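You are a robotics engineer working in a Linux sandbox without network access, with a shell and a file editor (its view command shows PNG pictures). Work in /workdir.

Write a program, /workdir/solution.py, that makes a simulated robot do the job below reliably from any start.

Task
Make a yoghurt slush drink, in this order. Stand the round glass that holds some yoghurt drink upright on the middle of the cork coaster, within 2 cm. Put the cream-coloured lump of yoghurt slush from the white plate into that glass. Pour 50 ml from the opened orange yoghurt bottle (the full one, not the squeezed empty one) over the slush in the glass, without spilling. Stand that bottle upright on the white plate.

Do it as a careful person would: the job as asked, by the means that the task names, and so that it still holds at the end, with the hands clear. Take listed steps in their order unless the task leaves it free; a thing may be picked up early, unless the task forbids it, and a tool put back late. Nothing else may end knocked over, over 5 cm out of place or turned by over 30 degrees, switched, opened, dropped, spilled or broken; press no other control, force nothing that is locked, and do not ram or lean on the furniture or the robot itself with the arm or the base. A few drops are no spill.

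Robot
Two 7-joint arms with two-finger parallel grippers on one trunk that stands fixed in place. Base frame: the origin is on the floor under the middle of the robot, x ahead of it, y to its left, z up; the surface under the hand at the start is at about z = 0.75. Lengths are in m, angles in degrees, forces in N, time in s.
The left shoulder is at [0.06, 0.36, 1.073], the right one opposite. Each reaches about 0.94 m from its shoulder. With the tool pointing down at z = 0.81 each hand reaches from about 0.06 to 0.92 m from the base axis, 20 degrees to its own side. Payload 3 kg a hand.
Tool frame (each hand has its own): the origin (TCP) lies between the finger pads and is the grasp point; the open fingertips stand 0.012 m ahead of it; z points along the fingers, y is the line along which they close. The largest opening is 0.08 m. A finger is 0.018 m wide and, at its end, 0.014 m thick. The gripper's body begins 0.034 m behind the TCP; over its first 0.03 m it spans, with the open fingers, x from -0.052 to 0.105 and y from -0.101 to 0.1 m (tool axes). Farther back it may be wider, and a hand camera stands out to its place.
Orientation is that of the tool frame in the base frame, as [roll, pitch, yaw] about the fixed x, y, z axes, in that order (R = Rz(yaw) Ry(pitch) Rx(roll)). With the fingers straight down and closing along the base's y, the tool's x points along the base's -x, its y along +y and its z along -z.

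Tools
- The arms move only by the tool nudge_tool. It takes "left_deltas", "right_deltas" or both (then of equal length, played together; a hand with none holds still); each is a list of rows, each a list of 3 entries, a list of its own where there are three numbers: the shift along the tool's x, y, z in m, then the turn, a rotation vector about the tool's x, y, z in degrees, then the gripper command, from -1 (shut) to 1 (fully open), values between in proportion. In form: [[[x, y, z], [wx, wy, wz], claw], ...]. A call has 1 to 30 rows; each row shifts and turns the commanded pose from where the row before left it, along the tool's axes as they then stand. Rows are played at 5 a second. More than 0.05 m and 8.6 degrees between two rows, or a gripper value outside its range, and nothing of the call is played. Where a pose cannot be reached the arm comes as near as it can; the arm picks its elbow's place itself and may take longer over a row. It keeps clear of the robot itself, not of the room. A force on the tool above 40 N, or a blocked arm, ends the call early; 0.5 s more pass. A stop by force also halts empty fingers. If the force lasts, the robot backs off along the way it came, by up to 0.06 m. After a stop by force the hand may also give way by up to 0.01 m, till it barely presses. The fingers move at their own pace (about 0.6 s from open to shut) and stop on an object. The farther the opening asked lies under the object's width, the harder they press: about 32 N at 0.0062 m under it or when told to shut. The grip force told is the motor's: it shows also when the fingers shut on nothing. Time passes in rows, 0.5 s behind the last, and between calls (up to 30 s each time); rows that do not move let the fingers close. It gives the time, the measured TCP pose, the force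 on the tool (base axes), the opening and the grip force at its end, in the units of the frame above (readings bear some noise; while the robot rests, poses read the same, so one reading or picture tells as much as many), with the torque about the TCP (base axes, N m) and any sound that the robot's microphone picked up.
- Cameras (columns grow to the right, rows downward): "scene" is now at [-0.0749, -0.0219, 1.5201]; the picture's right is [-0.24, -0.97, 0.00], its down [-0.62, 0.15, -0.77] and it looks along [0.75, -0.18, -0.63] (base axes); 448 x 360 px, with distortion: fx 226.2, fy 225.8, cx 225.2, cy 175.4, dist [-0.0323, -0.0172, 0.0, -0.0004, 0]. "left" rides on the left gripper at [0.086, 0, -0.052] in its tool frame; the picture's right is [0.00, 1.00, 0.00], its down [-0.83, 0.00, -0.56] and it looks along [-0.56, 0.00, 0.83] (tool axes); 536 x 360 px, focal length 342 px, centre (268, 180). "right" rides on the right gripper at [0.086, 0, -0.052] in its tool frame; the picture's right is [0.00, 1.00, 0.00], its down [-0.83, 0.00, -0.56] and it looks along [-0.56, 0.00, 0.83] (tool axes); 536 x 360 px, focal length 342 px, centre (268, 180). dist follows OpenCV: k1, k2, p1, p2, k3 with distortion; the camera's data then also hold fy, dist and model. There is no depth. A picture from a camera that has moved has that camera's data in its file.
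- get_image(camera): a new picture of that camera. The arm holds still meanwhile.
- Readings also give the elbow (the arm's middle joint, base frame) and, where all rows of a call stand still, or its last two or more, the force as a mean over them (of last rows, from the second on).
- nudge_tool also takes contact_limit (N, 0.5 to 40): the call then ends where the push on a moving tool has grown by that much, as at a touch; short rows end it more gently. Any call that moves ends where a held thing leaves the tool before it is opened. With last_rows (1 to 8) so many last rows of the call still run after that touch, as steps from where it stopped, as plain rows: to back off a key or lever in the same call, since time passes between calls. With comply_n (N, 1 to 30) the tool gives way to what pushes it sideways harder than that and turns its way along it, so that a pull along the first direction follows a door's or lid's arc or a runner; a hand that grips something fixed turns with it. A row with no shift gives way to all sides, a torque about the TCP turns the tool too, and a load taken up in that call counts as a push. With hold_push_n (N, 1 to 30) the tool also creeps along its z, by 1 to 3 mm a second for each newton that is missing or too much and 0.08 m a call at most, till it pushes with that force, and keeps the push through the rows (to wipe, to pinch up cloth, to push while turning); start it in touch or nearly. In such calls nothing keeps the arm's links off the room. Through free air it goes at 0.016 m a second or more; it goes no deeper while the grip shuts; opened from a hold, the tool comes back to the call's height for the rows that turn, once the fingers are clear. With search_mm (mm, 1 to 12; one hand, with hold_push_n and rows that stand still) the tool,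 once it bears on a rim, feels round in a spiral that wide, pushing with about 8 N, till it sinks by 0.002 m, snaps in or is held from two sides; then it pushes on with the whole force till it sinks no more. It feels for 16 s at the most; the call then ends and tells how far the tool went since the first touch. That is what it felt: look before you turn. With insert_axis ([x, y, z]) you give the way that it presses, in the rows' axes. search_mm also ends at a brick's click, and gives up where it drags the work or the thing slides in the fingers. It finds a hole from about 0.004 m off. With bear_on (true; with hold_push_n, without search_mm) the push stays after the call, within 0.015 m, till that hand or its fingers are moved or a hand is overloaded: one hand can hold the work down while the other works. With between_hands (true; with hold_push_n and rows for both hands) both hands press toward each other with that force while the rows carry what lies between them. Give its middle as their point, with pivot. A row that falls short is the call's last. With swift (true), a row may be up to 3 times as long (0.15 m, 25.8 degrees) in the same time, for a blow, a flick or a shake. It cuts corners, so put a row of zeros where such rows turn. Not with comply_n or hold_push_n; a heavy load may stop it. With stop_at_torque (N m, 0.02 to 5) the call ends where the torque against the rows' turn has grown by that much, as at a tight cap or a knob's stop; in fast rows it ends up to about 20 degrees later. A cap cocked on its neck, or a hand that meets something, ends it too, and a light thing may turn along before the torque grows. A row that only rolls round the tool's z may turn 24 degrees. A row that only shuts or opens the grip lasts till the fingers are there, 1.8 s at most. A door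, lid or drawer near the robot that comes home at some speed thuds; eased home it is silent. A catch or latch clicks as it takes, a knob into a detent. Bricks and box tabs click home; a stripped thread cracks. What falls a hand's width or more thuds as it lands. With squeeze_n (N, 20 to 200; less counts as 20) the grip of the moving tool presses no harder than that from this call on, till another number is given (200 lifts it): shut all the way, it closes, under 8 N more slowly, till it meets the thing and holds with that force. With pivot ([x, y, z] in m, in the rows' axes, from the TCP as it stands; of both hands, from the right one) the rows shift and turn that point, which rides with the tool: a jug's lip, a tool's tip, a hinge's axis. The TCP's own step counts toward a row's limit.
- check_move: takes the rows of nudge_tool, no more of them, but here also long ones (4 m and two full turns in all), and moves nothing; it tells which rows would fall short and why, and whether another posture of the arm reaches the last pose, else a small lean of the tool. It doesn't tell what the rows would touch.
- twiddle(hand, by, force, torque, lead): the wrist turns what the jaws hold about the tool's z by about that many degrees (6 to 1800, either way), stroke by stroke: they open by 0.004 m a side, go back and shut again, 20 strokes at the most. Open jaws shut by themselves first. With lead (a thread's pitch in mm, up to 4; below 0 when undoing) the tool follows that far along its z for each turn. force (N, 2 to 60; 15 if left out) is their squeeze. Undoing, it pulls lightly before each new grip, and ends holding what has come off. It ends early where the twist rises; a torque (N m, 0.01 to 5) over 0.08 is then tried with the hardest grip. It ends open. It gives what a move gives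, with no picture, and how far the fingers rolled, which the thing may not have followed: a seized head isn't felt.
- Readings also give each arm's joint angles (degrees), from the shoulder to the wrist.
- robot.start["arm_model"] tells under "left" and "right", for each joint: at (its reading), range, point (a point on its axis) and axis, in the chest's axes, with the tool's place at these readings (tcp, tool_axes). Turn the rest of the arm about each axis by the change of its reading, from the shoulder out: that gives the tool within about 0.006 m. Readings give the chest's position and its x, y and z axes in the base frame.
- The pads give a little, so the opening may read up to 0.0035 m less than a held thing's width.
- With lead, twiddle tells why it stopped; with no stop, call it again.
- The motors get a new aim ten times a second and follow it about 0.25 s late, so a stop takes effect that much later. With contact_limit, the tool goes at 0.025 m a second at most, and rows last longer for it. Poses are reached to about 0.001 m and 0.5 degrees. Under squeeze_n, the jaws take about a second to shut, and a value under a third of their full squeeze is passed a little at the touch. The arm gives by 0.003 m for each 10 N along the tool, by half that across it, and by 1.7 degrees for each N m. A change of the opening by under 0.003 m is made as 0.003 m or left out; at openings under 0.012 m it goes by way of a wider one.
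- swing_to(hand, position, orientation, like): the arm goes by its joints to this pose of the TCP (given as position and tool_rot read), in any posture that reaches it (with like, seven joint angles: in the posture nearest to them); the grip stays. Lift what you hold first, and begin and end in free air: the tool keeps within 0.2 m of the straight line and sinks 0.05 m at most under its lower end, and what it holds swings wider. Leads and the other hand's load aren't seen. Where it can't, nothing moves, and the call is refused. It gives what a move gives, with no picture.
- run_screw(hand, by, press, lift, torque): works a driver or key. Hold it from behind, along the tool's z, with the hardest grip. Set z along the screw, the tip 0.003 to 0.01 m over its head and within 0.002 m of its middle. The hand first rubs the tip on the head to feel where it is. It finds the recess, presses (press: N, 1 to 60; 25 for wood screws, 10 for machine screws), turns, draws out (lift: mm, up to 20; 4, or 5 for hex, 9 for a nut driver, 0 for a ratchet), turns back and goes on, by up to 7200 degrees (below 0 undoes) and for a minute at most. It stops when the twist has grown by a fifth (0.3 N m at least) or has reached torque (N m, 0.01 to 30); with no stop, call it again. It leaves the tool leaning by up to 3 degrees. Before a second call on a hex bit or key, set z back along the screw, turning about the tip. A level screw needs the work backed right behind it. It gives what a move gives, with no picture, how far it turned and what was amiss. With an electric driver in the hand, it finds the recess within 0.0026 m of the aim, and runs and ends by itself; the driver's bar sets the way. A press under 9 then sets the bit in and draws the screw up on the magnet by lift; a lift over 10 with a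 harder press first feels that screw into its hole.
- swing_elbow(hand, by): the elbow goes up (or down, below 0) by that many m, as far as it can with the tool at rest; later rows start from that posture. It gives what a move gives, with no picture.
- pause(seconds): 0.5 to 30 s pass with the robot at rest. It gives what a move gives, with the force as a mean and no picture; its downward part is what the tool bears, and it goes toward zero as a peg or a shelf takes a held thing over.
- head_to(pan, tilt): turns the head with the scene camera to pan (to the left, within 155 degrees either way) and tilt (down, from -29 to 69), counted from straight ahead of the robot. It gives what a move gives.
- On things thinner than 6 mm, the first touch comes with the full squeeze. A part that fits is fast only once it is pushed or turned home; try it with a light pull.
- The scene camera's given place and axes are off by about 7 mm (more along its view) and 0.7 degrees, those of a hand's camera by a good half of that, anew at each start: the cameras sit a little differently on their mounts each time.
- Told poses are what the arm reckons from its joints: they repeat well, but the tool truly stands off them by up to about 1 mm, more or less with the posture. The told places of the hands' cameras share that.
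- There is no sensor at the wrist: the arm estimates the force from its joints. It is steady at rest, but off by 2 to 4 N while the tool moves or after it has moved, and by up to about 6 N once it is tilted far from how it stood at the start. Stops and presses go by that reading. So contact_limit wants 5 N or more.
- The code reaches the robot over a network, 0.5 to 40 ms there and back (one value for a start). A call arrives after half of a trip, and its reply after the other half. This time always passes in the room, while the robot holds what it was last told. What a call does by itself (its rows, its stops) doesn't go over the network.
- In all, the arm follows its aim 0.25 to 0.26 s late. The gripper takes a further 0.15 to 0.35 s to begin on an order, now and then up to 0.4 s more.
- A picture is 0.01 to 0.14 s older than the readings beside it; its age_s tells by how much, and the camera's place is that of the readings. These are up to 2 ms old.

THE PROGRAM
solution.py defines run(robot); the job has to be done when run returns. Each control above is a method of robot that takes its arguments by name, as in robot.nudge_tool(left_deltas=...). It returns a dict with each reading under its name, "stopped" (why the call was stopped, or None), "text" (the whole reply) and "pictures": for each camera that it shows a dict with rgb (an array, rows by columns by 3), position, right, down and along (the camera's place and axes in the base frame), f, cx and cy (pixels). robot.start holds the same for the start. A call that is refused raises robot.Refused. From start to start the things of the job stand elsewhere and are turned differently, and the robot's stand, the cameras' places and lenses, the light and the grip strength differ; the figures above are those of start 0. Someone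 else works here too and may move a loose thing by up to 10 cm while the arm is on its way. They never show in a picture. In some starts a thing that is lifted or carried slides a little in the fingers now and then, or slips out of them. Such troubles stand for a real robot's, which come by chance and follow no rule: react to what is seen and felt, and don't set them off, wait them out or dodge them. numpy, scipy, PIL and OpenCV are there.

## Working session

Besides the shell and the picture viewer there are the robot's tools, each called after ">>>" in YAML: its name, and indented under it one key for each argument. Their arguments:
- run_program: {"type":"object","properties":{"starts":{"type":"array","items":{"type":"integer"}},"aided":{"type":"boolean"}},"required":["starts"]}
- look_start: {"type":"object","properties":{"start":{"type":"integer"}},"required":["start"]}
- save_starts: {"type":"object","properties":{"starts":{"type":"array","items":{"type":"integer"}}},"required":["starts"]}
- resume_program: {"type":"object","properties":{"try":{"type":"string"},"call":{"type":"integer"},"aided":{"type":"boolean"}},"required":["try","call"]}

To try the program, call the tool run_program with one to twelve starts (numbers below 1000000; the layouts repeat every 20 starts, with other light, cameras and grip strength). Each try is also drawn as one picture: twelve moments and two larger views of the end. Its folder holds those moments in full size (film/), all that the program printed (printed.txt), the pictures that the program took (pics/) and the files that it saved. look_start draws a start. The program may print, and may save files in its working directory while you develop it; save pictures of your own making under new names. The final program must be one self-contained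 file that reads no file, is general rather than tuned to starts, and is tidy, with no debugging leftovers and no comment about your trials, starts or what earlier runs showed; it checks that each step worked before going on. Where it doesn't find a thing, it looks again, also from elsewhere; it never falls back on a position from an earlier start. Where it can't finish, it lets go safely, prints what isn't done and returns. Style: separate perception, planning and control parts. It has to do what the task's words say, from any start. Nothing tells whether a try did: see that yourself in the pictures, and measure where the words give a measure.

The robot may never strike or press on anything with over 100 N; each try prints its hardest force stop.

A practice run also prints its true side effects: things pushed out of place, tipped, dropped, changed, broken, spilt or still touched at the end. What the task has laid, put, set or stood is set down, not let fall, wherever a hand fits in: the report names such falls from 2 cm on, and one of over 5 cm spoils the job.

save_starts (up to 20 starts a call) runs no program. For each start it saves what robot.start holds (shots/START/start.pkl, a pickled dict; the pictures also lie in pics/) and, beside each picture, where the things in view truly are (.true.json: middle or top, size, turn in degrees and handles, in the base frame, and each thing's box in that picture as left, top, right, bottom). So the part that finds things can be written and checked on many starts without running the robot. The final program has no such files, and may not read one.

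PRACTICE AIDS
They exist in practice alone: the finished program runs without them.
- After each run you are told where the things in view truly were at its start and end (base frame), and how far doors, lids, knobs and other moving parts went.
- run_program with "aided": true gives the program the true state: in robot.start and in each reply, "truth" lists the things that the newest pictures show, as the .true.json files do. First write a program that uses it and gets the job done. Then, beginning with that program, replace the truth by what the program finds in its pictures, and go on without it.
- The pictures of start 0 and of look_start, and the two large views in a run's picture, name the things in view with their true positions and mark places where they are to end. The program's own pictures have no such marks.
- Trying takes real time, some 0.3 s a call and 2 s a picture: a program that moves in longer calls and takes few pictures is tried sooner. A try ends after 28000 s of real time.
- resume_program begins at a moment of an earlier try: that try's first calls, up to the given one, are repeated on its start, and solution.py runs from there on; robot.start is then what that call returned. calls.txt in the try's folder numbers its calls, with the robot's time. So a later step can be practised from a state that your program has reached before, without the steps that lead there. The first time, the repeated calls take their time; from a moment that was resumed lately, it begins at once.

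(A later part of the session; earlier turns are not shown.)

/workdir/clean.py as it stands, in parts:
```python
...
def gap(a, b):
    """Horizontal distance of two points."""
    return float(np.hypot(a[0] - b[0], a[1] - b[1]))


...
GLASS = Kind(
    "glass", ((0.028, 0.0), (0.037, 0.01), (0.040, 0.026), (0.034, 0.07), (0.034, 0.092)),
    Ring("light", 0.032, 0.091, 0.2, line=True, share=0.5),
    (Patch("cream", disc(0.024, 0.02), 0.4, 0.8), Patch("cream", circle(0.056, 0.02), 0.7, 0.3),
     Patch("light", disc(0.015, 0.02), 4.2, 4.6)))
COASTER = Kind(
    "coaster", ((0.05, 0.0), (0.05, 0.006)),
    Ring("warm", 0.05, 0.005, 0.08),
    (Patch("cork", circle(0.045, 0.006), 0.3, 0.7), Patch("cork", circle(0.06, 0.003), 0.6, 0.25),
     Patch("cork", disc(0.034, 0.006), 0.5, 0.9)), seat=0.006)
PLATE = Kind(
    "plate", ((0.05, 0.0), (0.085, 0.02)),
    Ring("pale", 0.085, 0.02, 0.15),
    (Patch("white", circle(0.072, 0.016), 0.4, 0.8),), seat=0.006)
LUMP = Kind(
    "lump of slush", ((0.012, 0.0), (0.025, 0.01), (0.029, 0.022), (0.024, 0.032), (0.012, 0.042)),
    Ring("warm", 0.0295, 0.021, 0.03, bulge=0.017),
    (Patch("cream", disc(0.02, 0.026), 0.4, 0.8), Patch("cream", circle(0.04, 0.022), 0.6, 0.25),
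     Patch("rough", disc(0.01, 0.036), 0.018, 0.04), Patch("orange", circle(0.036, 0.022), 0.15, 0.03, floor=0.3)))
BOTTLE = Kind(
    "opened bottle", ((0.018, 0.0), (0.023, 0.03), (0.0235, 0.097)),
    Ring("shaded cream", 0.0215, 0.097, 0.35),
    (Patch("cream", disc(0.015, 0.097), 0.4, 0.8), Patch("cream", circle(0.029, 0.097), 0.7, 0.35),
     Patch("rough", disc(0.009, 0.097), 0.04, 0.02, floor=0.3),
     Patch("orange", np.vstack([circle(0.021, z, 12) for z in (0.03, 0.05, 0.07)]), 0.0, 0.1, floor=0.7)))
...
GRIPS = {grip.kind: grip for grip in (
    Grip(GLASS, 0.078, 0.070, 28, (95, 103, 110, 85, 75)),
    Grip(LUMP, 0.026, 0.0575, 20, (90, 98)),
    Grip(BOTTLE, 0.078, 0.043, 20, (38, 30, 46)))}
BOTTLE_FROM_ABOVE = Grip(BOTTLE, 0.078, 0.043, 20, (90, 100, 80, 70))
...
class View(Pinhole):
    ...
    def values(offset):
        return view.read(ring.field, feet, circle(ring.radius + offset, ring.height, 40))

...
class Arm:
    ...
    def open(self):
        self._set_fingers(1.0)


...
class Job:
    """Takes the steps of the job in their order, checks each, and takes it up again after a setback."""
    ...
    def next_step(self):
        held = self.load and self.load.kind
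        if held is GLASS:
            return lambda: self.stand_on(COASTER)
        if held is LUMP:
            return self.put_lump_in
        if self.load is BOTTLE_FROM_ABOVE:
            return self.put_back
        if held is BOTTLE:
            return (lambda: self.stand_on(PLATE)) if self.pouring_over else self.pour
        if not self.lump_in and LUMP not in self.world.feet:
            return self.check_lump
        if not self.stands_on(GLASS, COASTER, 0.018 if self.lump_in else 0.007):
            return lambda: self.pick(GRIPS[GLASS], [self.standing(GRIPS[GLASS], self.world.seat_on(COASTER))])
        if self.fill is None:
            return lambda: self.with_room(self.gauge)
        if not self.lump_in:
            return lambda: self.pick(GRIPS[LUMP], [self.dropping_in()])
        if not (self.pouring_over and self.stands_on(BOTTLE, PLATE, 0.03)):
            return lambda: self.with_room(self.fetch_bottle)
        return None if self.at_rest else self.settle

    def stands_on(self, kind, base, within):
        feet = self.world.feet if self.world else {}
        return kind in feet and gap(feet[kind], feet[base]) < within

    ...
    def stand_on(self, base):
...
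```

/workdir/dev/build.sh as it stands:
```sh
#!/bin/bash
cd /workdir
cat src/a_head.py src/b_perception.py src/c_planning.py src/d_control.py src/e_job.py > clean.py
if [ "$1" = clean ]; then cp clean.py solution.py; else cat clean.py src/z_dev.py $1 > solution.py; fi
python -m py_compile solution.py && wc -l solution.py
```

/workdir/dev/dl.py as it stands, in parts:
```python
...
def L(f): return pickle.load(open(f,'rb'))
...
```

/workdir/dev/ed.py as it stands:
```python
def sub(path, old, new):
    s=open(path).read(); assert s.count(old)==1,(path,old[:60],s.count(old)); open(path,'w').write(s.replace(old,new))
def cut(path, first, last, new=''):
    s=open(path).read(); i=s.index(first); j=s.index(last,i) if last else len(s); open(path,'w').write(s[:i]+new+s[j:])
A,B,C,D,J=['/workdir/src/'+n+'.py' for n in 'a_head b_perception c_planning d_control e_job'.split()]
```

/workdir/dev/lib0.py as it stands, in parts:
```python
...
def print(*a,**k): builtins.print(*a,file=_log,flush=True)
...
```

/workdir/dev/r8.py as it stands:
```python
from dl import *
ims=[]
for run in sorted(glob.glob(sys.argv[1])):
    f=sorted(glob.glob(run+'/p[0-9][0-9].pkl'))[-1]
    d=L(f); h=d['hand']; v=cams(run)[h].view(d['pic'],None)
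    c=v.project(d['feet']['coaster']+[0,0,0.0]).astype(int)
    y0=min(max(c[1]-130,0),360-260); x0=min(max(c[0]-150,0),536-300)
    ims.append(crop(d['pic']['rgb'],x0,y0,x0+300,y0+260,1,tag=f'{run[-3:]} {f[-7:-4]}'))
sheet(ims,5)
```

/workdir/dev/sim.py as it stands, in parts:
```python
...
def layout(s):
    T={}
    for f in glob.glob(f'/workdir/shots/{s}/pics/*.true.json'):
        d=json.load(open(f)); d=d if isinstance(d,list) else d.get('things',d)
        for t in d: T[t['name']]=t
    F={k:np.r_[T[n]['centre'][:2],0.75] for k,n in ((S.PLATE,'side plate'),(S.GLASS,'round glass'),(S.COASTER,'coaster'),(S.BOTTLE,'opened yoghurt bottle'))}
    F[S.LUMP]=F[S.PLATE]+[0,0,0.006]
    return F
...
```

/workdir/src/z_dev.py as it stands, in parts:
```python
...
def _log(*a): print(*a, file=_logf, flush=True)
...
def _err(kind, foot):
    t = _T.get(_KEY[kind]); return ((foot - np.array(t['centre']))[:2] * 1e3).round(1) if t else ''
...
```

>>> run_program:
  starts: [208,210,211,212,214,215,217,219]

```text
start 208: the program ran to its end; ended at 240 s after 141 calls; force stops 0; side effects: none; picture: runs/042_start208/film.png
truly, at the start (base frame, m): round glass middle [0.802, -0.109, 0.796], turned -90.0 degrees; coaster middle [0.624, -0.106, 0.753], turned 150.0 degrees; lump of yoghurt slush middle [0.44, -0.18, 0.777], turned -90.0 degrees; opened yoghurt bottle middle [0.69, 0.279, 0.799], turned 112.0 degrees; side plate middle [0.44, -0.18, 0.76], turned -90.0 degrees; mug middle [0.52, 0.295, 0.797], turned 110.0 degrees; syrup pump middle [0.868, 0.245, 0.959], slid to -0.0 (shut 0.0, open 0.013); green ice cream ball middle [0.581, -0.338, 0.779], turned -50.0 degrees; blue ice cream ball middle [0.563, -0.37, 0.779], turned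 -10.0 degrees; crumpled foil lid middle [0.701, 0.132, 0.753], turned -38.0 degrees; green ice cream ball middle [0.618, -0.338, 0.779], turned -90.0 degrees; blue ice cream ball middle [0.58, -0.358, 0.767], turned 110.0 degrees; green ice cream ball middle [0.6, -0.345, 0.767], turned 70.0 degrees; foil lid of the white yoghurt bottle middle [0.829, 0.01, 0.846]; small bowl middle [0.6, -0.37, 0.773], turned -90.0 degrees; green ice cream ball middle [0.578, -0.383, 0.767], turned 150.0 degrees
truly, at the end (base frame, m): round glass middle [0.627, -0.112, 0.802], turned -89.0 degrees; coaster middle [0.624, -0.106, 0.753], turned 150.0 degrees; lump of yoghurt slush middle [0.628, -0.109, 0.793], turned 73.0 degrees; opened yoghurt bottle middle [0.442, -0.184, 0.805], turned 34.0 degrees; side plate middle [0.44, -0.18, 0.76], turned -90.0 degrees; paper straw middle [0.495, 0.53, 0.858], turned 145.0 degrees; paper straw middle [0.522, 0.481, 0.858], turned -84.0 degrees; paper straw middle [0.542, 0.532, 0.858], turned 48.0 degrees; paper straw middle [0.535, 0.485, 0.858], turned -50.0 degrees; paper straw middle [0.548, 0.521, 0.858], turned 15.0 degrees; paper straw middle [0.55, 0.507, 0.858], turned -14.0 degrees; lid middle [0.685, 0.5, 0.981], turned -78.0 degrees; pint glass middle [0.519, 0.511, 0.825], turned -90.0 degrees
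truly, parts that move: syrup pump slides from 0 (shut) to 13 (open) mm: -0 at the start, -0 to -0 on the way, -0 at the end; cold key of the frother slides from 0 (shut) to 2 (open) mm: -0 at the start, -0 to -0 on the way, -0 at the end; hot key of the frother slides from 0 (shut) to 2 (open) mm: -0 at the start, -0 to -0 on the way, -0 at the end
Done; 53 ml were poured.

start 210: the program ran to its end; ended at 209 s after 126 calls; force stops 0; side effects: none; picture: runs/042_start210/film.png
truly, at the start (base frame, m): round glass middle [0.802, -0.159, 0.796], turned -90.0 degrees; coaster middle [0.639, -0.094, 0.753], turned -72.0 degrees; lump of yoghurt slush middle [0.44, -0.23, 0.777], turned -90.0 degrees; opened yoghurt bottle middle [0.604, 0.065, 0.799], turned 60.0 degrees; side plate middle [0.44, -0.23, 0.76], turned -90.0 degrees; green ice cream ball middle [0.581, -0.388, 0.779], turned -50.0 degrees; blue ice cream ball middle [0.563, -0.42, 0.779], turned -10.0 degrees; green ice cream ball middle [0.618, -0.388, 0.779], turned -90.0 degrees; blue ice cream ball middle [0.58, -0.408, 0.767], turned 110.0 degrees; green ice cream ball middle [0.6, -0.395, 0.767], turned 70.0 degrees; small bowl middle [0.6, -0.42, 0.773], turned -90.0 degrees; blue ice cream ball middle [0.637, -0.421, 0.779], turned -130.0 degrees; green ice cream ball middle [0.578, -0.433, 0.767], turned 150.0 degrees; green ice cream ball middle [0.618, -0.452, 0.779], turned -170.0 degrees; green ice cream ball middle [0.6, -0.42, 0.767], turned -90.0 degrees; green ice cream ball middle [0.621, -0.408, 0.767], turned 30.0 degrees
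truly, at the end (base frame, m): round glass middle [0.638, -0.094, 0.802], turned -74.0 degrees; coaster middle [0.639, -0.094, 0.753], turned -72.0 degrees; opened yoghurt bottle middle [0.44, -0.23, 0.805], turned 0.0 degrees; side plate middle [0.44, -0.23, 0.76], turned -90.0 degrees; paper straw middle [0.495, 0.48, 0.858], turned 145.0 degrees; paper straw middle [0.542, 0.482, 0.858], turned 48.0 degrees; paper straw middle [0.522, 0.431, 0.858], turned -84.0 degrees; paper straw middle [0.548, 0.471, 0.858], turned 15.0 degrees; paper straw middle [0.55, 0.457, 0.858], turned -14.0 degrees; lid middle [0.685, 0.45, 0.981], turned -78.0 degrees; pint glass middle [0.519, 0.461, 0.825], turned -90.0 degrees
truly, parts that move: blender drive turns from 0 (shut) to 180 (open) degrees: -0 at the start, -0 to -0 on the way, -0 at the end; syrup pump slides from 0 (shut) to 13 (open) mm: -0 at the start, -0 to -0 on the way, -0 at the end
Done; 54 ml were poured.

start 211: the program ran to its end; ended at 212 s after 126 calls; force stops 0; side effects: none; picture: runs/042_start211/film.png
truly, at the start (base frame, m): round glass middle [0.802, -0.109, 0.796], turned -90.0 degrees; coaster middle [0.366, 0.032, 0.753], turned 139.0 degrees; lump of yoghurt slush middle [0.44, -0.18, 0.777], turned -90.0 degrees; opened yoghurt bottle middle [0.677, 0.316, 0.799], turned -89.0 degrees; side plate middle [0.44, -0.18, 0.76], turned -90.0 degrees; mug middle [0.52, 0.295, 0.797], turned 110.0 degrees; green ice cream ball middle [0.581, -0.338, 0.779], turned -50.0 degrees; blue ice cream ball middle [0.563, -0.37, 0.779], turned -10.0 degrees; green ice cream ball middle [0.618, -0.338, 0.779], turned -90.0 degrees; tall glass middle [0.54, 0.4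, 0.825], turned -90.0 degrees; blue ice cream ball middle [0.58, -0.358, 0.767], turned 110.0 degrees; green ice cream ball middle [0.6, -0.345, 0.767], turned 70.0 degrees; lid middle [0.685, 0.5, 0.981], turned -78.0 degrees; small bowl middle [0.6, -0.37, 0.773], turned -90.0 degrees; green ice cream ball middle [0.578, -0.383, 0.767], turned 150.0 degrees; blue ice cream ball middle [0.637, -0.371, 0.779], turned -130.0 degrees
truly, at the end (base frame, m): round glass middle [0.367, 0.032, 0.802], turned -60.0 degrees; coaster middle [0.366, 0.032, 0.753], turned 139.0 degrees; lump of yoghurt slush middle [0.36, 0.035, 0.793], turned -80.0 degrees; opened yoghurt bottle middle [0.438, -0.18, 0.805], turned 47.0 degrees; side plate middle [0.44, -0.18, 0.76], turned -90.0 degrees; paper straw middle [0.495, 0.53, 0.858], turned 145.0 degrees; paper straw middle [0.522, 0.481, 0.858], turned -84.0 degrees; paper straw middle [0.542, 0.532, 0.858], turned 48.0 degrees; paper straw middle [0.535, 0.485, 0.858], turned -50.0 degrees; paper straw middle [0.548, 0.521, 0.858], turned 15.0 degrees; paper straw middle [0.55, 0.507, 0.858], turned -14.0 degrees; lid middle [0.685, 0.5, 0.981], turned -78.0 degrees; pint glass middle [0.519, 0.511, 0.825], turned -90.0 degrees
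truly, parts that move: syrup pump slides from 0 (shut) to 13 (open) mm: -0 at the start, -0 to -0 on the way, -0 at the end; cold key of the frother slides from 0 (shut) to 2 (open) mm: -0 at the start, -0 to -0 on the way, -0 at the end; hot key of the frother slides from 0 (shut) to 2 (open) mm: -0 at the start, -0 to -0 on the way, -0 at the end
Done; 51 ml were poured.

start 212: the program ran to its end; ended at 244 s after 142 calls; force stops 0; side effects: none; picture: runs/042_start212/film.png
truly, at the start (base frame, m): round glass middle [0.802, -0.109, 0.796], turned -90.0 degrees; coaster middle [0.4, 0.115, 0.753], turned 80.0 degrees; lump of yoghurt slush middle [0.44, -0.18, 0.777], turned -90.0 degrees; opened yoghurt bottle middle [0.623, 0.208, 0.799], turned -136.0 degrees; side plate middle [0.44, -0.18, 0.76], turned -90.0 degrees; green ice cream ball middle [0.581, -0.338, 0.779], turned -50.0 degrees; blue ice cream ball middle [0.563, -0.37, 0.779], turned -10.0 degrees; green ice cream ball middle [0.618, -0.338, 0.779], turned -90.0 degrees; blue ice cream ball middle [0.58, -0.358, 0.767], turned 110.0 degrees; green ice cream ball middle [0.6, -0.345, 0.767], turned 70.0 degrees; green ice cream ball middle [0.578, -0.383, 0.767], turned 150.0 degrees; small bowl middle [0.6, -0.37, 0.773], turned -90.0 degrees; green ice cream ball middle [0.6, -0.37, 0.767], turned -90.0 degrees; green ice cream ball middle [0.618, -0.402, 0.779], turned -170.0 degrees; blue ice cream ball middle [0.637, -0.371, 0.779], turned -130.0 degrees; green ice cream ball middle [0.599, -0.395, 0.767], turned -50.0 degrees
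truly, at the end (base frame, m): round glass middle [0.403, 0.112, 0.802], turned -44.0 degrees; coaster middle [0.4, 0.115, 0.753], turned 80.0 degrees; opened yoghurt bottle middle [0.44, -0.181, 0.805], turned -91.0 degrees; side plate middle [0.44, -0.18, 0.76], turned -90.0 degrees; paper straw middle [0.495, 0.53, 0.858], turned 145.0 degrees; paper straw middle [0.542, 0.532, 0.858], turned 48.0 degrees; paper straw middle [0.548, 0.521, 0.858], turned 15.0 degrees; paper straw middle [0.55, 0.507, 0.858], turned -14.0 degrees; lid middle [0.685, 0.5, 0.981], turned -78.0 degrees; pint glass middle [0.519, 0.511, 0.825], turned -90.0 degrees
truly, parts that move: syrup pump slides from 0 (shut) to 13 (open) mm: -0 at the start, -0 to -0 on the way, -0 at the end; blender drive turns from 0 (shut) to 180 (open) degrees: -0 at the start, -0 to -0 on the way, -0 at the end; cold key of the frother slides from 0 (shut) to 2 (open) mm: -0 at the start, -0 to -0 on the way, -0 at the end; hot key of the frother slides from 0 (shut) to 2 (open) mm: -0 at the start, -0 to -0 on the way, -0 at the end
Done; 56 ml were poured.

start 214: the program ran to its end; ended at 214 s after 127 calls; force stops 0; side effects: none; picture: runs/042_start214/film.png
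truly, at the start (base frame, m): round glass middle [0.852, -0.059, 0.796], turned -90.0 degrees; coaster middle [0.413, 0.154, 0.753], turned 119.0 degrees; lump of yoghurt slush middle [0.49, -0.13, 0.777], turned -90.0 degrees; opened yoghurt bottle middle [0.743, 0.312, 0.799], turned 60.0 degrees; side plate middle [0.49, -0.13, 0.76], turned -90.0 degrees; mug middle [0.57, 0.345, 0.797], turned 110.0 degrees; tall glass middle [0.59, 0.45, 0.825], turned -90.0 degrees; green ice cream ball middle [0.631, -0.288, 0.779], turned -50.0 degrees; green ice cream ball middle [0.668, -0.288, 0.779], turned -90.0 degrees; blue ice cream ball middle [0.613, -0.32, 0.779], turned -10.0 degrees; blue ice cream ball middle [0.687, -0.321, 0.779], turned -130.0 degrees; green ice cream ball middle [0.65, -0.295, 0.767], turned 70.0 degrees; small bowl middle [0.65, -0.32, 0.773], turned -90.0 degrees; blue ice cream ball middle [0.63, -0.308, 0.767], turned 110.0 degrees; green ice cream ball middle [0.668, -0.352, 0.779], turned -170.0 degrees; green ice cream ball middle [0.671, -0.308, 0.767], turned 30.0 degrees
truly, at the end (base frame, m): round glass middle [0.418, 0.152, 0.802], turned -45.0 degrees; coaster middle [0.413, 0.154, 0.753], turned 119.0 degrees; lump of yoghurt slush middle [0.414, 0.146, 0.793], turned -113.0 degrees; opened yoghurt bottle middle [0.489, -0.131, 0.805], turned -164.0 degrees; side plate middle [0.49, -0.13, 0.76], turned -90.0 degrees; paper straw middle [0.592, 0.582, 0.858], turned 48.0 degrees; paper straw middle [0.598, 0.571, 0.858], turned 15.0 degrees; pint glass middle [0.569, 0.561, 0.825], turned -90.0 degrees
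truly, parts that move: syrup pump slides from 0 (shut) to 13 (open) mm: -0 at the start, -0 to -0 on the way, -0 at the end; cold key of the frother slides from 0 (shut) to 2 (open) mm: -0 at the start, -0 to -0 on the way, -0 at the end; hot key of the frother slides from 0 (shut) to 2 (open) mm: -0 at the start, -0 to -0 on the way, -0 at the end
Done; 55 ml were poured.

start 215: the program ran to its end; ended at 204 s after 124 calls; force stops 0; side effects: none; picture: runs/042_start215/film.png
truly, at the start (base frame, m): round glass middle [0.802, -0.109, 0.796], turned -90.0 degrees; coaster middle [0.67, -0.095, 0.753], turned 168.0 degrees; lump of yoghurt slush middle [0.44, -0.18, 0.777], turned -90.0 degrees; opened yoghurt bottle middle [0.623, 0.116, 0.799], turned -16.0 degrees; side plate middle [0.44, -0.18, 0.76], turned -90.0 degrees; mug middle [0.52, 0.295, 0.797], turned 110.0 degrees; lid middle [0.685, 0.5, 0.981], turned -78.0 degrees; syrup pump middle [0.868, 0.245, 0.959], slid to -0.0 (shut 0.0, open 0.013); green ice cream ball middle [0.581, -0.338, 0.779], turned -50.0 degrees; blue ice cream ball middle [0.563, -0.37, 0.779], turned -10.0 degrees; green ice cream ball middle [0.618, -0.338, 0.779], turned -90.0 degrees; tall glass middle [0.54, 0.4, 0.825], turned -90.0 degrees; blue ice cream ball middle [0.58, -0.358, 0.767], turned 110.0 degrees; blue ice cream ball middle [0.637, -0.371, 0.779], turned -130.0 degrees; small bowl middle [0.6, -0.37, 0.773], turned -90.0 degrees; green ice cream ball middle [0.6, -0.345, 0.767], turned 70.0 degrees
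truly, at the end (base frame, m): round glass middle [0.672, -0.1, 0.802], turned -89.0 degrees; coaster middle [0.67, -0.095, 0.753], turned 168.0 degrees; opened yoghurt bottle middle [0.442, -0.181, 0.805], turned -62.0 degrees; side plate middle [0.44, -0.18, 0.76], turned -90.0 degrees; window handle middle [0.196, -0.849, 1.287], turned to 0.0 degrees (shut 0.0, open 90.0); paper straw middle [0.495, 0.53, 0.858], turned 145.0 degrees; paper straw middle [0.522, 0.481, 0.858], turned -84.0 degrees; paper straw middle [0.542, 0.532, 0.858], turned 48.0 degrees; paper straw middle [0.535, 0.485, 0.858], turned -50.0 degrees; paper straw middle [0.548, 0.521, 0.858], turned 15.0 degrees; lid middle [0.685, 0.5, 0.981], turned -78.0 degrees; paper straw middle [0.55, 0.507, 0.858], turned -14.0 degrees; pint glass middle [0.519, 0.511, 0.825], turned -90.0 degrees
truly, parts that move: syrup pump slides from 0 (shut) to 13 (open) mm: -0 at the start, -0 to -0 on the way, -0 at the end; window handle turns from 0 (shut) to 90 (open) degrees: 0 at the start, 0 to 0 on the way, 0 at the end
Done; 51 ml were poured.

start 217: the program ran to its end; ended at 208 s after 125 calls; force stops 0; side effects: none; picture: runs/042_start217/film.png
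truly, at the start (base frame, m): round glass middle [0.852, -0.209, 0.796], turned -90.0 degrees; coaster middle [0.382, -0.084, 0.753], turned -61.0 degrees; lump of yoghurt slush middle [0.49, -0.28, 0.777], turned -90.0 degrees; opened yoghurt bottle middle [0.706, 0.15, 0.799], turned 74.0 degrees; side plate middle [0.49, -0.28, 0.76], turned -90.0 degrees; mug middle [0.57, 0.195, 0.797], turned 110.0 degrees; green ice cream ball middle [0.631, -0.438, 0.779], turned -50.0 degrees; blue ice cream ball middle [0.613, -0.47, 0.779], turned -10.0 degrees; tall glass middle [0.59, 0.3, 0.825], turned -90.0 degrees; syrup pump middle [0.918, 0.145, 0.959], slid to -0.0 (shut 0.0, open 0.013); crumpled foil lid middle [0.751, 0.032, 0.753], turned -38.0 degrees; blue ice cream ball middle [0.63, -0.458, 0.767], turned 110.0 degrees; green ice cream ball middle [0.668, -0.438, 0.779], turned -90.0 degrees; green ice cream ball middle [0.65, -0.445, 0.767], turned 70.0 degrees; lid middle [0.735, 0.4, 0.981], turned -78.0 degrees; green ice cream ball middle [0.628, -0.483, 0.767], turned 150.0 degrees
truly, at the end (base frame, m): round glass middle [0.383, -0.082, 0.802], turned -15.0 degrees; coaster middle [0.382, -0.084, 0.753], turned -61.0 degrees; opened yoghurt bottle middle [0.49, -0.28, 0.805], turned 119.0 degrees; side plate middle [0.49, -0.28, 0.76], turned -90.0 degrees; paper straw middle [0.545, 0.43, 0.858], turned 145.0 degrees; paper straw middle [0.552, 0.436, 0.858], turned 134.0 degrees; paper straw middle [0.592, 0.432, 0.858], turned 48.0 degrees; paper straw middle [0.598, 0.421, 0.858], turned 15.0 degrees; paper straw middle [0.572, 0.381, 0.858], turned -84.0 degrees; paper straw middle [0.6, 0.407, 0.858], turned -14.0 degrees; paper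 straw middle [0.585, 0.385, 0.858], turned -50.0 degrees; paper straw middle [0.597, 0.399, 0.858], turned -26.0 degrees; paper straw middle [0.592, 0.391, 0.858], turned -37.0 degrees
truly, parts that move: syrup pump slides from 0 (shut) to 13 (open) mm: -0 at the start, -0 to -0 on the way, -0 at the end; cold key of the frother slides from 0 (shut) to 2 (open) mm: -0 at the start, -0 to -0 on the way, -0 at the end; hot key of the frother slides from 0 (shut) to 2 (open) mm: -0 at the start, -0 to -0 on the way, -0 at the end
Done; 52 ml were poured.

start 219: the program ran to its end; ended at 248 s after 144 calls; force stops 0; side effects: none; picture: runs/042_start219/film.png
truly, at the start (base frame, m): round glass middle [0.852, -0.059, 0.796], turned -90.0 degrees; coaster middle [0.489, 0.14, 0.753], turned -69.0 degrees; lump of yoghurt slush middle [0.49, -0.13, 0.777], turned -90.0 degrees; opened yoghurt bottle middle [0.833, 0.157, 0.799], turned -69.0 degrees; side plate middle [0.49, -0.13, 0.76], turned -90.0 degrees; green ice cream ball middle [0.631, -0.288, 0.779], turned -50.0 degrees; green ice cream ball middle [0.668, -0.288, 0.779], turned -90.0 degrees; blue ice cream ball middle [0.613, -0.32, 0.779], turned -10.0 degrees; mug middle [0.57, 0.345, 0.797], turned 110.0 degrees; blue ice cream ball middle [0.687, -0.321, 0.779], turned -130.0 degrees; green ice cream ball middle [0.65, -0.295, 0.767], turned 70.0 degrees; blue ice cream ball middle [0.63, -0.308, 0.767], turned 110.0 degrees; small bowl middle [0.65, -0.32, 0.773], turned -90.0 degrees; green ice cream ball middle [0.668, -0.352, 0.779], turned -170.0 degrees; green ice cream ball middle [0.671, -0.308, 0.767], turned 30.0 degrees; green ice cream ball middle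 [0.65, -0.321, 0.767], turned -90.0 degrees
truly, at the end (base frame, m): round glass middle [0.492, 0.136, 0.802], turned -58.0 degrees; coaster middle [0.489, 0.14, 0.753], turned -69.0 degrees; lump of yoghurt slush middle [0.497, 0.138, 0.793], turned 175.0 degrees; opened yoghurt bottle middle [0.489, -0.131, 0.805], turned 171.0 degrees; side plate middle [0.49, -0.13, 0.76], turned -90.0 degrees; paper straw middle [0.545, 0.58, 0.858], turned 145.0 degrees; paper straw middle [0.592, 0.582, 0.858], turned 48.0 degrees; paper straw middle [0.598, 0.571, 0.858], turned 15.0 degrees; paper straw middle [0.6, 0.557, 0.858], turned -14.0 degrees; lid middle [0.735, 0.55, 0.981], turned -78.0 degrees; pint glass middle [0.57, 0.561, 0.825], turned -90.0 degrees
truly, parts that move: syrup pump slides from 0 (shut) to 13 (open) mm: -0 at the start, -0 to -0 on the way, -0 at the end
Done; 52 ml were poured.
```

```bash
cd /workdir; python dev/r8.py 'runs/042_start*'; sed -i 's/sheet(ims,5)/sheet(ims,4)/' dev/r8.py; python dev/r8.py 'runs/042_start*'; for d in runs/042*; do echo ${d: -3} $(grep "MEASURE" $d/log.txt | grep -v find_mouth | sed 's/MEASURE p[0-9]* //; s/shows_//' | cut -c1-32 | tr '\n' ';'); done; python dev/r10.py | tail -8
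```

```text
208 gauge 6.9 fill 104.0 tilt 66.5;slush True;mouth [1.109 0.991 2.457] 1.1s;find_level 0.048;sloshing True;sloshing False;
210 gauge 7.3 fill 103.4 tilt 66.7;slush True;mouth [-0.741 -1.505 3.897] 1.2;find_level 0.049;sloshing False;
211 gauge 7.1 fill 103.7 tilt 66.6;slush True;mouth [0.072 1.058 1.458] 1.2s;find_level 0.047;sloshing False;
212 gauge 7.5 fill 103.2 tilt 66.8;slush True;mouth [ 2.147 -0.752 -0.273] 1.2;find_level 0.051000000000000004;sloshing True;sloshing False;
214 gauge 7.1 fill 103.7 tilt 66.6;slush True;mouth [1.494 0.81 1.901] 1.2s;find_level 0.05;sloshing False;
215 gauge 7.3 fill 103.4 tilt 66.7;slush True;mouth [0.517 0.715 2.285] 1.2s;find_level 0.047;sloshing False;
217 gauge 6.7 fill 104.2 tilt 66.4;slush True;mouth [-1.028 -0.533 6.238] 1.2;find_level 0.047;sloshing False;
219 gauge 7.5 fill 103.2 tilt 66.8;slush True;mouth [0.472 0.546 2.231] 1.3s;find_level 0.048;sloshing True;sloshing False;
208 46 best 48 [0.69 0.99 0.05 0.25] second 57 0.15 near [0.43 0.66 0.68 0.69 0.64 0.46 0.36]
210 38 best 49 [0.57 0.97 0.07 0.34] second 58 0.23 near [0.49 0.53 0.56 0.57 0.56 0.49 0.42]
211 47 best 47 [0.54 0.98 0.12 0.32] second 68 0.01 near [0.24 0.43 0.51 0.54 0.53 0.43 0.3 ]
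212 30 best 51 [0.51 0.98 0.14 0.32] second 60 0.2 near [0.5  0.51 0.51 0.51 0.37 0.37 0.33]
214 38 best 50 [0.64 1.   0.09 0.26] second 66 0.32 near [0.61 0.63 0.64 0.64 0.5  0.4  0.38]
215 38 best 47 [0.58 0.98 0.1  0.3 ] second 38 0.26 near [0.38 0.52 0.56 0.58 0.58 0.57 0.53]
217 30 best 47 [0.61 0.99 0.07 0.31] second 55 0.25 near [0.51 0.55 0.59 0.61 0.58 0.56 0.49]
219 38 best 48 [0.48 0.93 0.08 0.37] second 57 0.08 near [0.18 0.35 0.45 0.48 0.48 0.45 0.36]
```

View /workdir/pics/a.png

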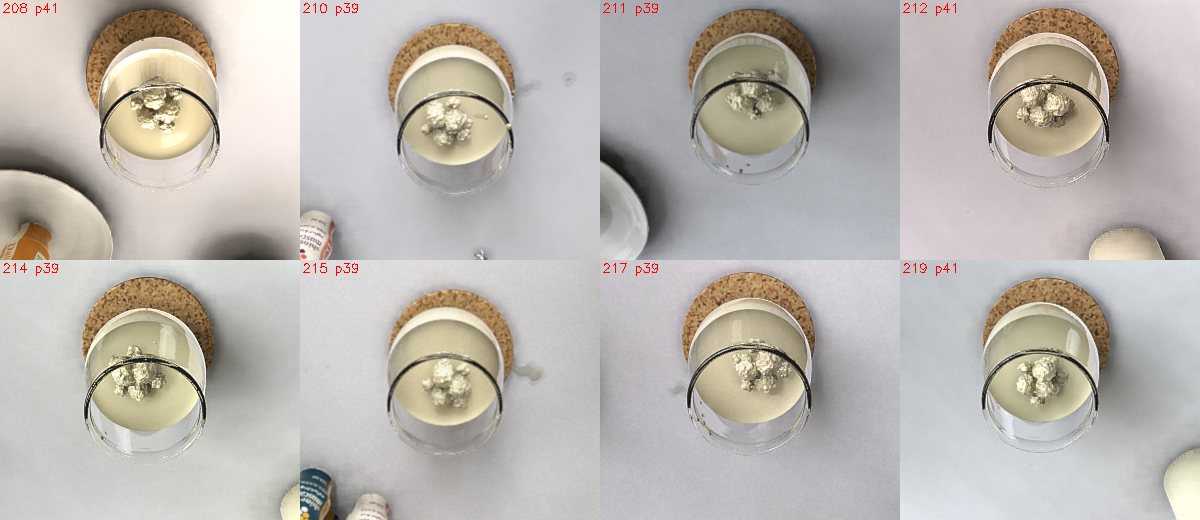

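```bash
cd /workdir; cat > dev/r13.py <<'E'
from dl import *
from sim import layout
for run in sorted(glob.glob('runs/0[1-9][0-9]_start*')):
    if not os.path.exists(run+'/world.pkl'): continue
    s=int(run.split('start')[1]); F=layout(s%20); feet,_=L(run+'/world.pkl')
    e={k.name[:3]:round(S.gap(F[k],feet[k.name])*1e3) for k in F}
    if max(e.values())>6: print(run,e)
E
python dev/r13.py; grep -l "left the tool" runs/*/log.txt | tr '\n' ' '; grep "MEASURE.*mouth \[" runs/*/log.txt | grep -v find_ | awk -F'[][]' '{split($2,a," "); if (a[1]^2+a[2]^2+a[3]^2>20) print}'
```

```text
runs/042_start214 {'pla': 7, 'gla': 3, 'coa': 3, 'ope': 1, 'lum': 5}
runs/010_start13/log.txt runs/017_start16/log.txt runs/017_start9/log.txt runs/022_start26/log.txt runs/031_start116/log.txt runs/010_start0/log.txt:MEASURE p31 first 42.50 poured 33.7 tilt 59.76170867812819 mouth [-13.911  -1.417  11.694]
runs/010_start0/log.txt:MEASURE p32 first 42.50 poured 48.2 tilt 66.37468956191434 mouth [-13.969  -1.314  11.769]
runs/010_start13/log.txt:MEASURE p40 first 51.06 poured 0.0 tilt None mouth [-3.33  -0.732  9.749]
runs/010_start13/log.txt:MEASURE p41 first 51.06 poured -60.3 tilt 59.76170867812819 mouth [-29.327  -0.177  30.168]
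runs/010_start13/log.txt:MEASURE p42 first 51.06 poured 28.5 tilt 88.0 mouth [-101.059    3.953   95.565]
runs/031_start106/log.txt:MEASURE p31 seen True depth 7.3 poured 0.0 slide 2.0 mouth [ 1.495 -0.014  4.215] 1.3s
runs/031_start113/log.txt:MEASURE p31 seen True depth 7.3 poured 0.0 slide 1.0 mouth [2.539 0.675 3.821] 1.1s
runs/042_start217/log.txt:MEASURE p31 mouth [-1.028 -0.533  6.238] 1.2s
```

```bash
cd /workdir; python - <<'E'
import sys; sys.path.insert(0,'dev')
from ed import *
sub(J,'''        if held is LUMP:
            return self.put_lump_in
        if self.load is BOTTLE_FROM_ABOVE:
            return self.put_back
        if held is BOTTLE:
            return (lambda: self.stand_on(PLATE)) if self.pouring_over else self.pour
''','''        if self.load is GRIPS[BOTTLE] and self.pouring_over:
            return lambda: self.stand_on(PLATE)
        if self.load is BOTTLE_FROM_ABOVE or (held and not self.stands_on(GLASS, COASTER, 0.02)):
            return self.put_back
        if held:
            return self.put_lump_in if held is LUMP else self.pour
''')
E
cat > dev/x_m.py <<'E'

from sys import modules as _m
_SC = {  # keyed by the layout's plate/coaster place: (after method, its kind or None, kinds shifted, shift, stop when)
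 0: ('survey', None, [GLASS], (-0.07, -0.06), 'glass'),
 1: ('survey', None, [COASTER], (0.06, -0.07), 'glass'),
 2: ('confirm', COASTER, [COASTER], (-0.04, -0.03), 'glass'),
 3: ('confirm', GLASS, [GLASS], (-0.035, 0.0), 'glass'),
 4: ('survey', None, [LUMP, PLATE], (-0.03, 0.09), 'lump'),
 5: ('survey', None, [BOTTLE], (-0.08, 0.05), 'bottle'),
 6: ('gauge', None, [BOTTLE], (-0.05, -0.05), 'bottle'),
 7: ('gauge', None, [PLATE], (0.0, 0.095), 'plate'),
}
import os as _os
_run0 = run
def run(robot):
    c = [t for t in robot.start['truth'] if t['name'] == 'coaster'][0]['centre']
    idx = min(_CO, key=lambda i: gap(_CO[i], c)); name, arg, kinds, shift, stop = _SC[idx]
    f = getattr(Job, name); done = []
    def g(self, *a):
        r = f(self, *a)
        if not done and (arg is None or a[0] is arg):
            done.append(1)
            for k in kinds: self.world.feet[k] = self.world.feet[k] + np.r_[shift, 0]
            _log('DISTURB', idx, [k.name for k in kinds], shift)
        return r
    setattr(Job, name, g)
    ns = Job.next_step
    def nxt(self):
        if stop == 'glass' and self.stands_on(GLASS, COASTER, 0.007): return None
        if stop == 'lump' and self.load is GRIPS[LUMP]: return None
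        if stop in ('bottle', 'plate'): self.lump_in = True
        if stop == 'bottle' and self.load is GRIPS[BOTTLE]: return None
        if stop == 'plate':
            self.pouring_over = True
            if self.load and any('plate' in x for x in _seen): return None
        return ns(self)
    _seen = []; s0 = Job.search
    def s1(self, kind, around): s0(self, kind, around); _seen.append(kind.name); print('found', kind.name, _err(kind, self.world.feet[kind]))
    Job.search = s1; Job.next_step = nxt
    _run0(robot)
E
python - <<'E'
import sys; sys.path.insert(0,'dev')
from sim import layout,S
open('dev/x_m.py','a').write('_CO = '+str({i:layout(i)[S.COASTER][:2].tolist() for i in range(8)})+'\n')
E
tail -1 dev/x_m.py; dev/build.sh dev/x_m.py
```

```text
_CO = {0: [0.58, 0.002], 1: [0.35, 0.136], 2: [0.565, 0.09], 3: [0.746, 0.036], 4: [0.649, -0.069], 5: [0.658, -0.002], 6: [0.368, 0.17], 7: [0.556, 0.094]}
1555 solution.py
```

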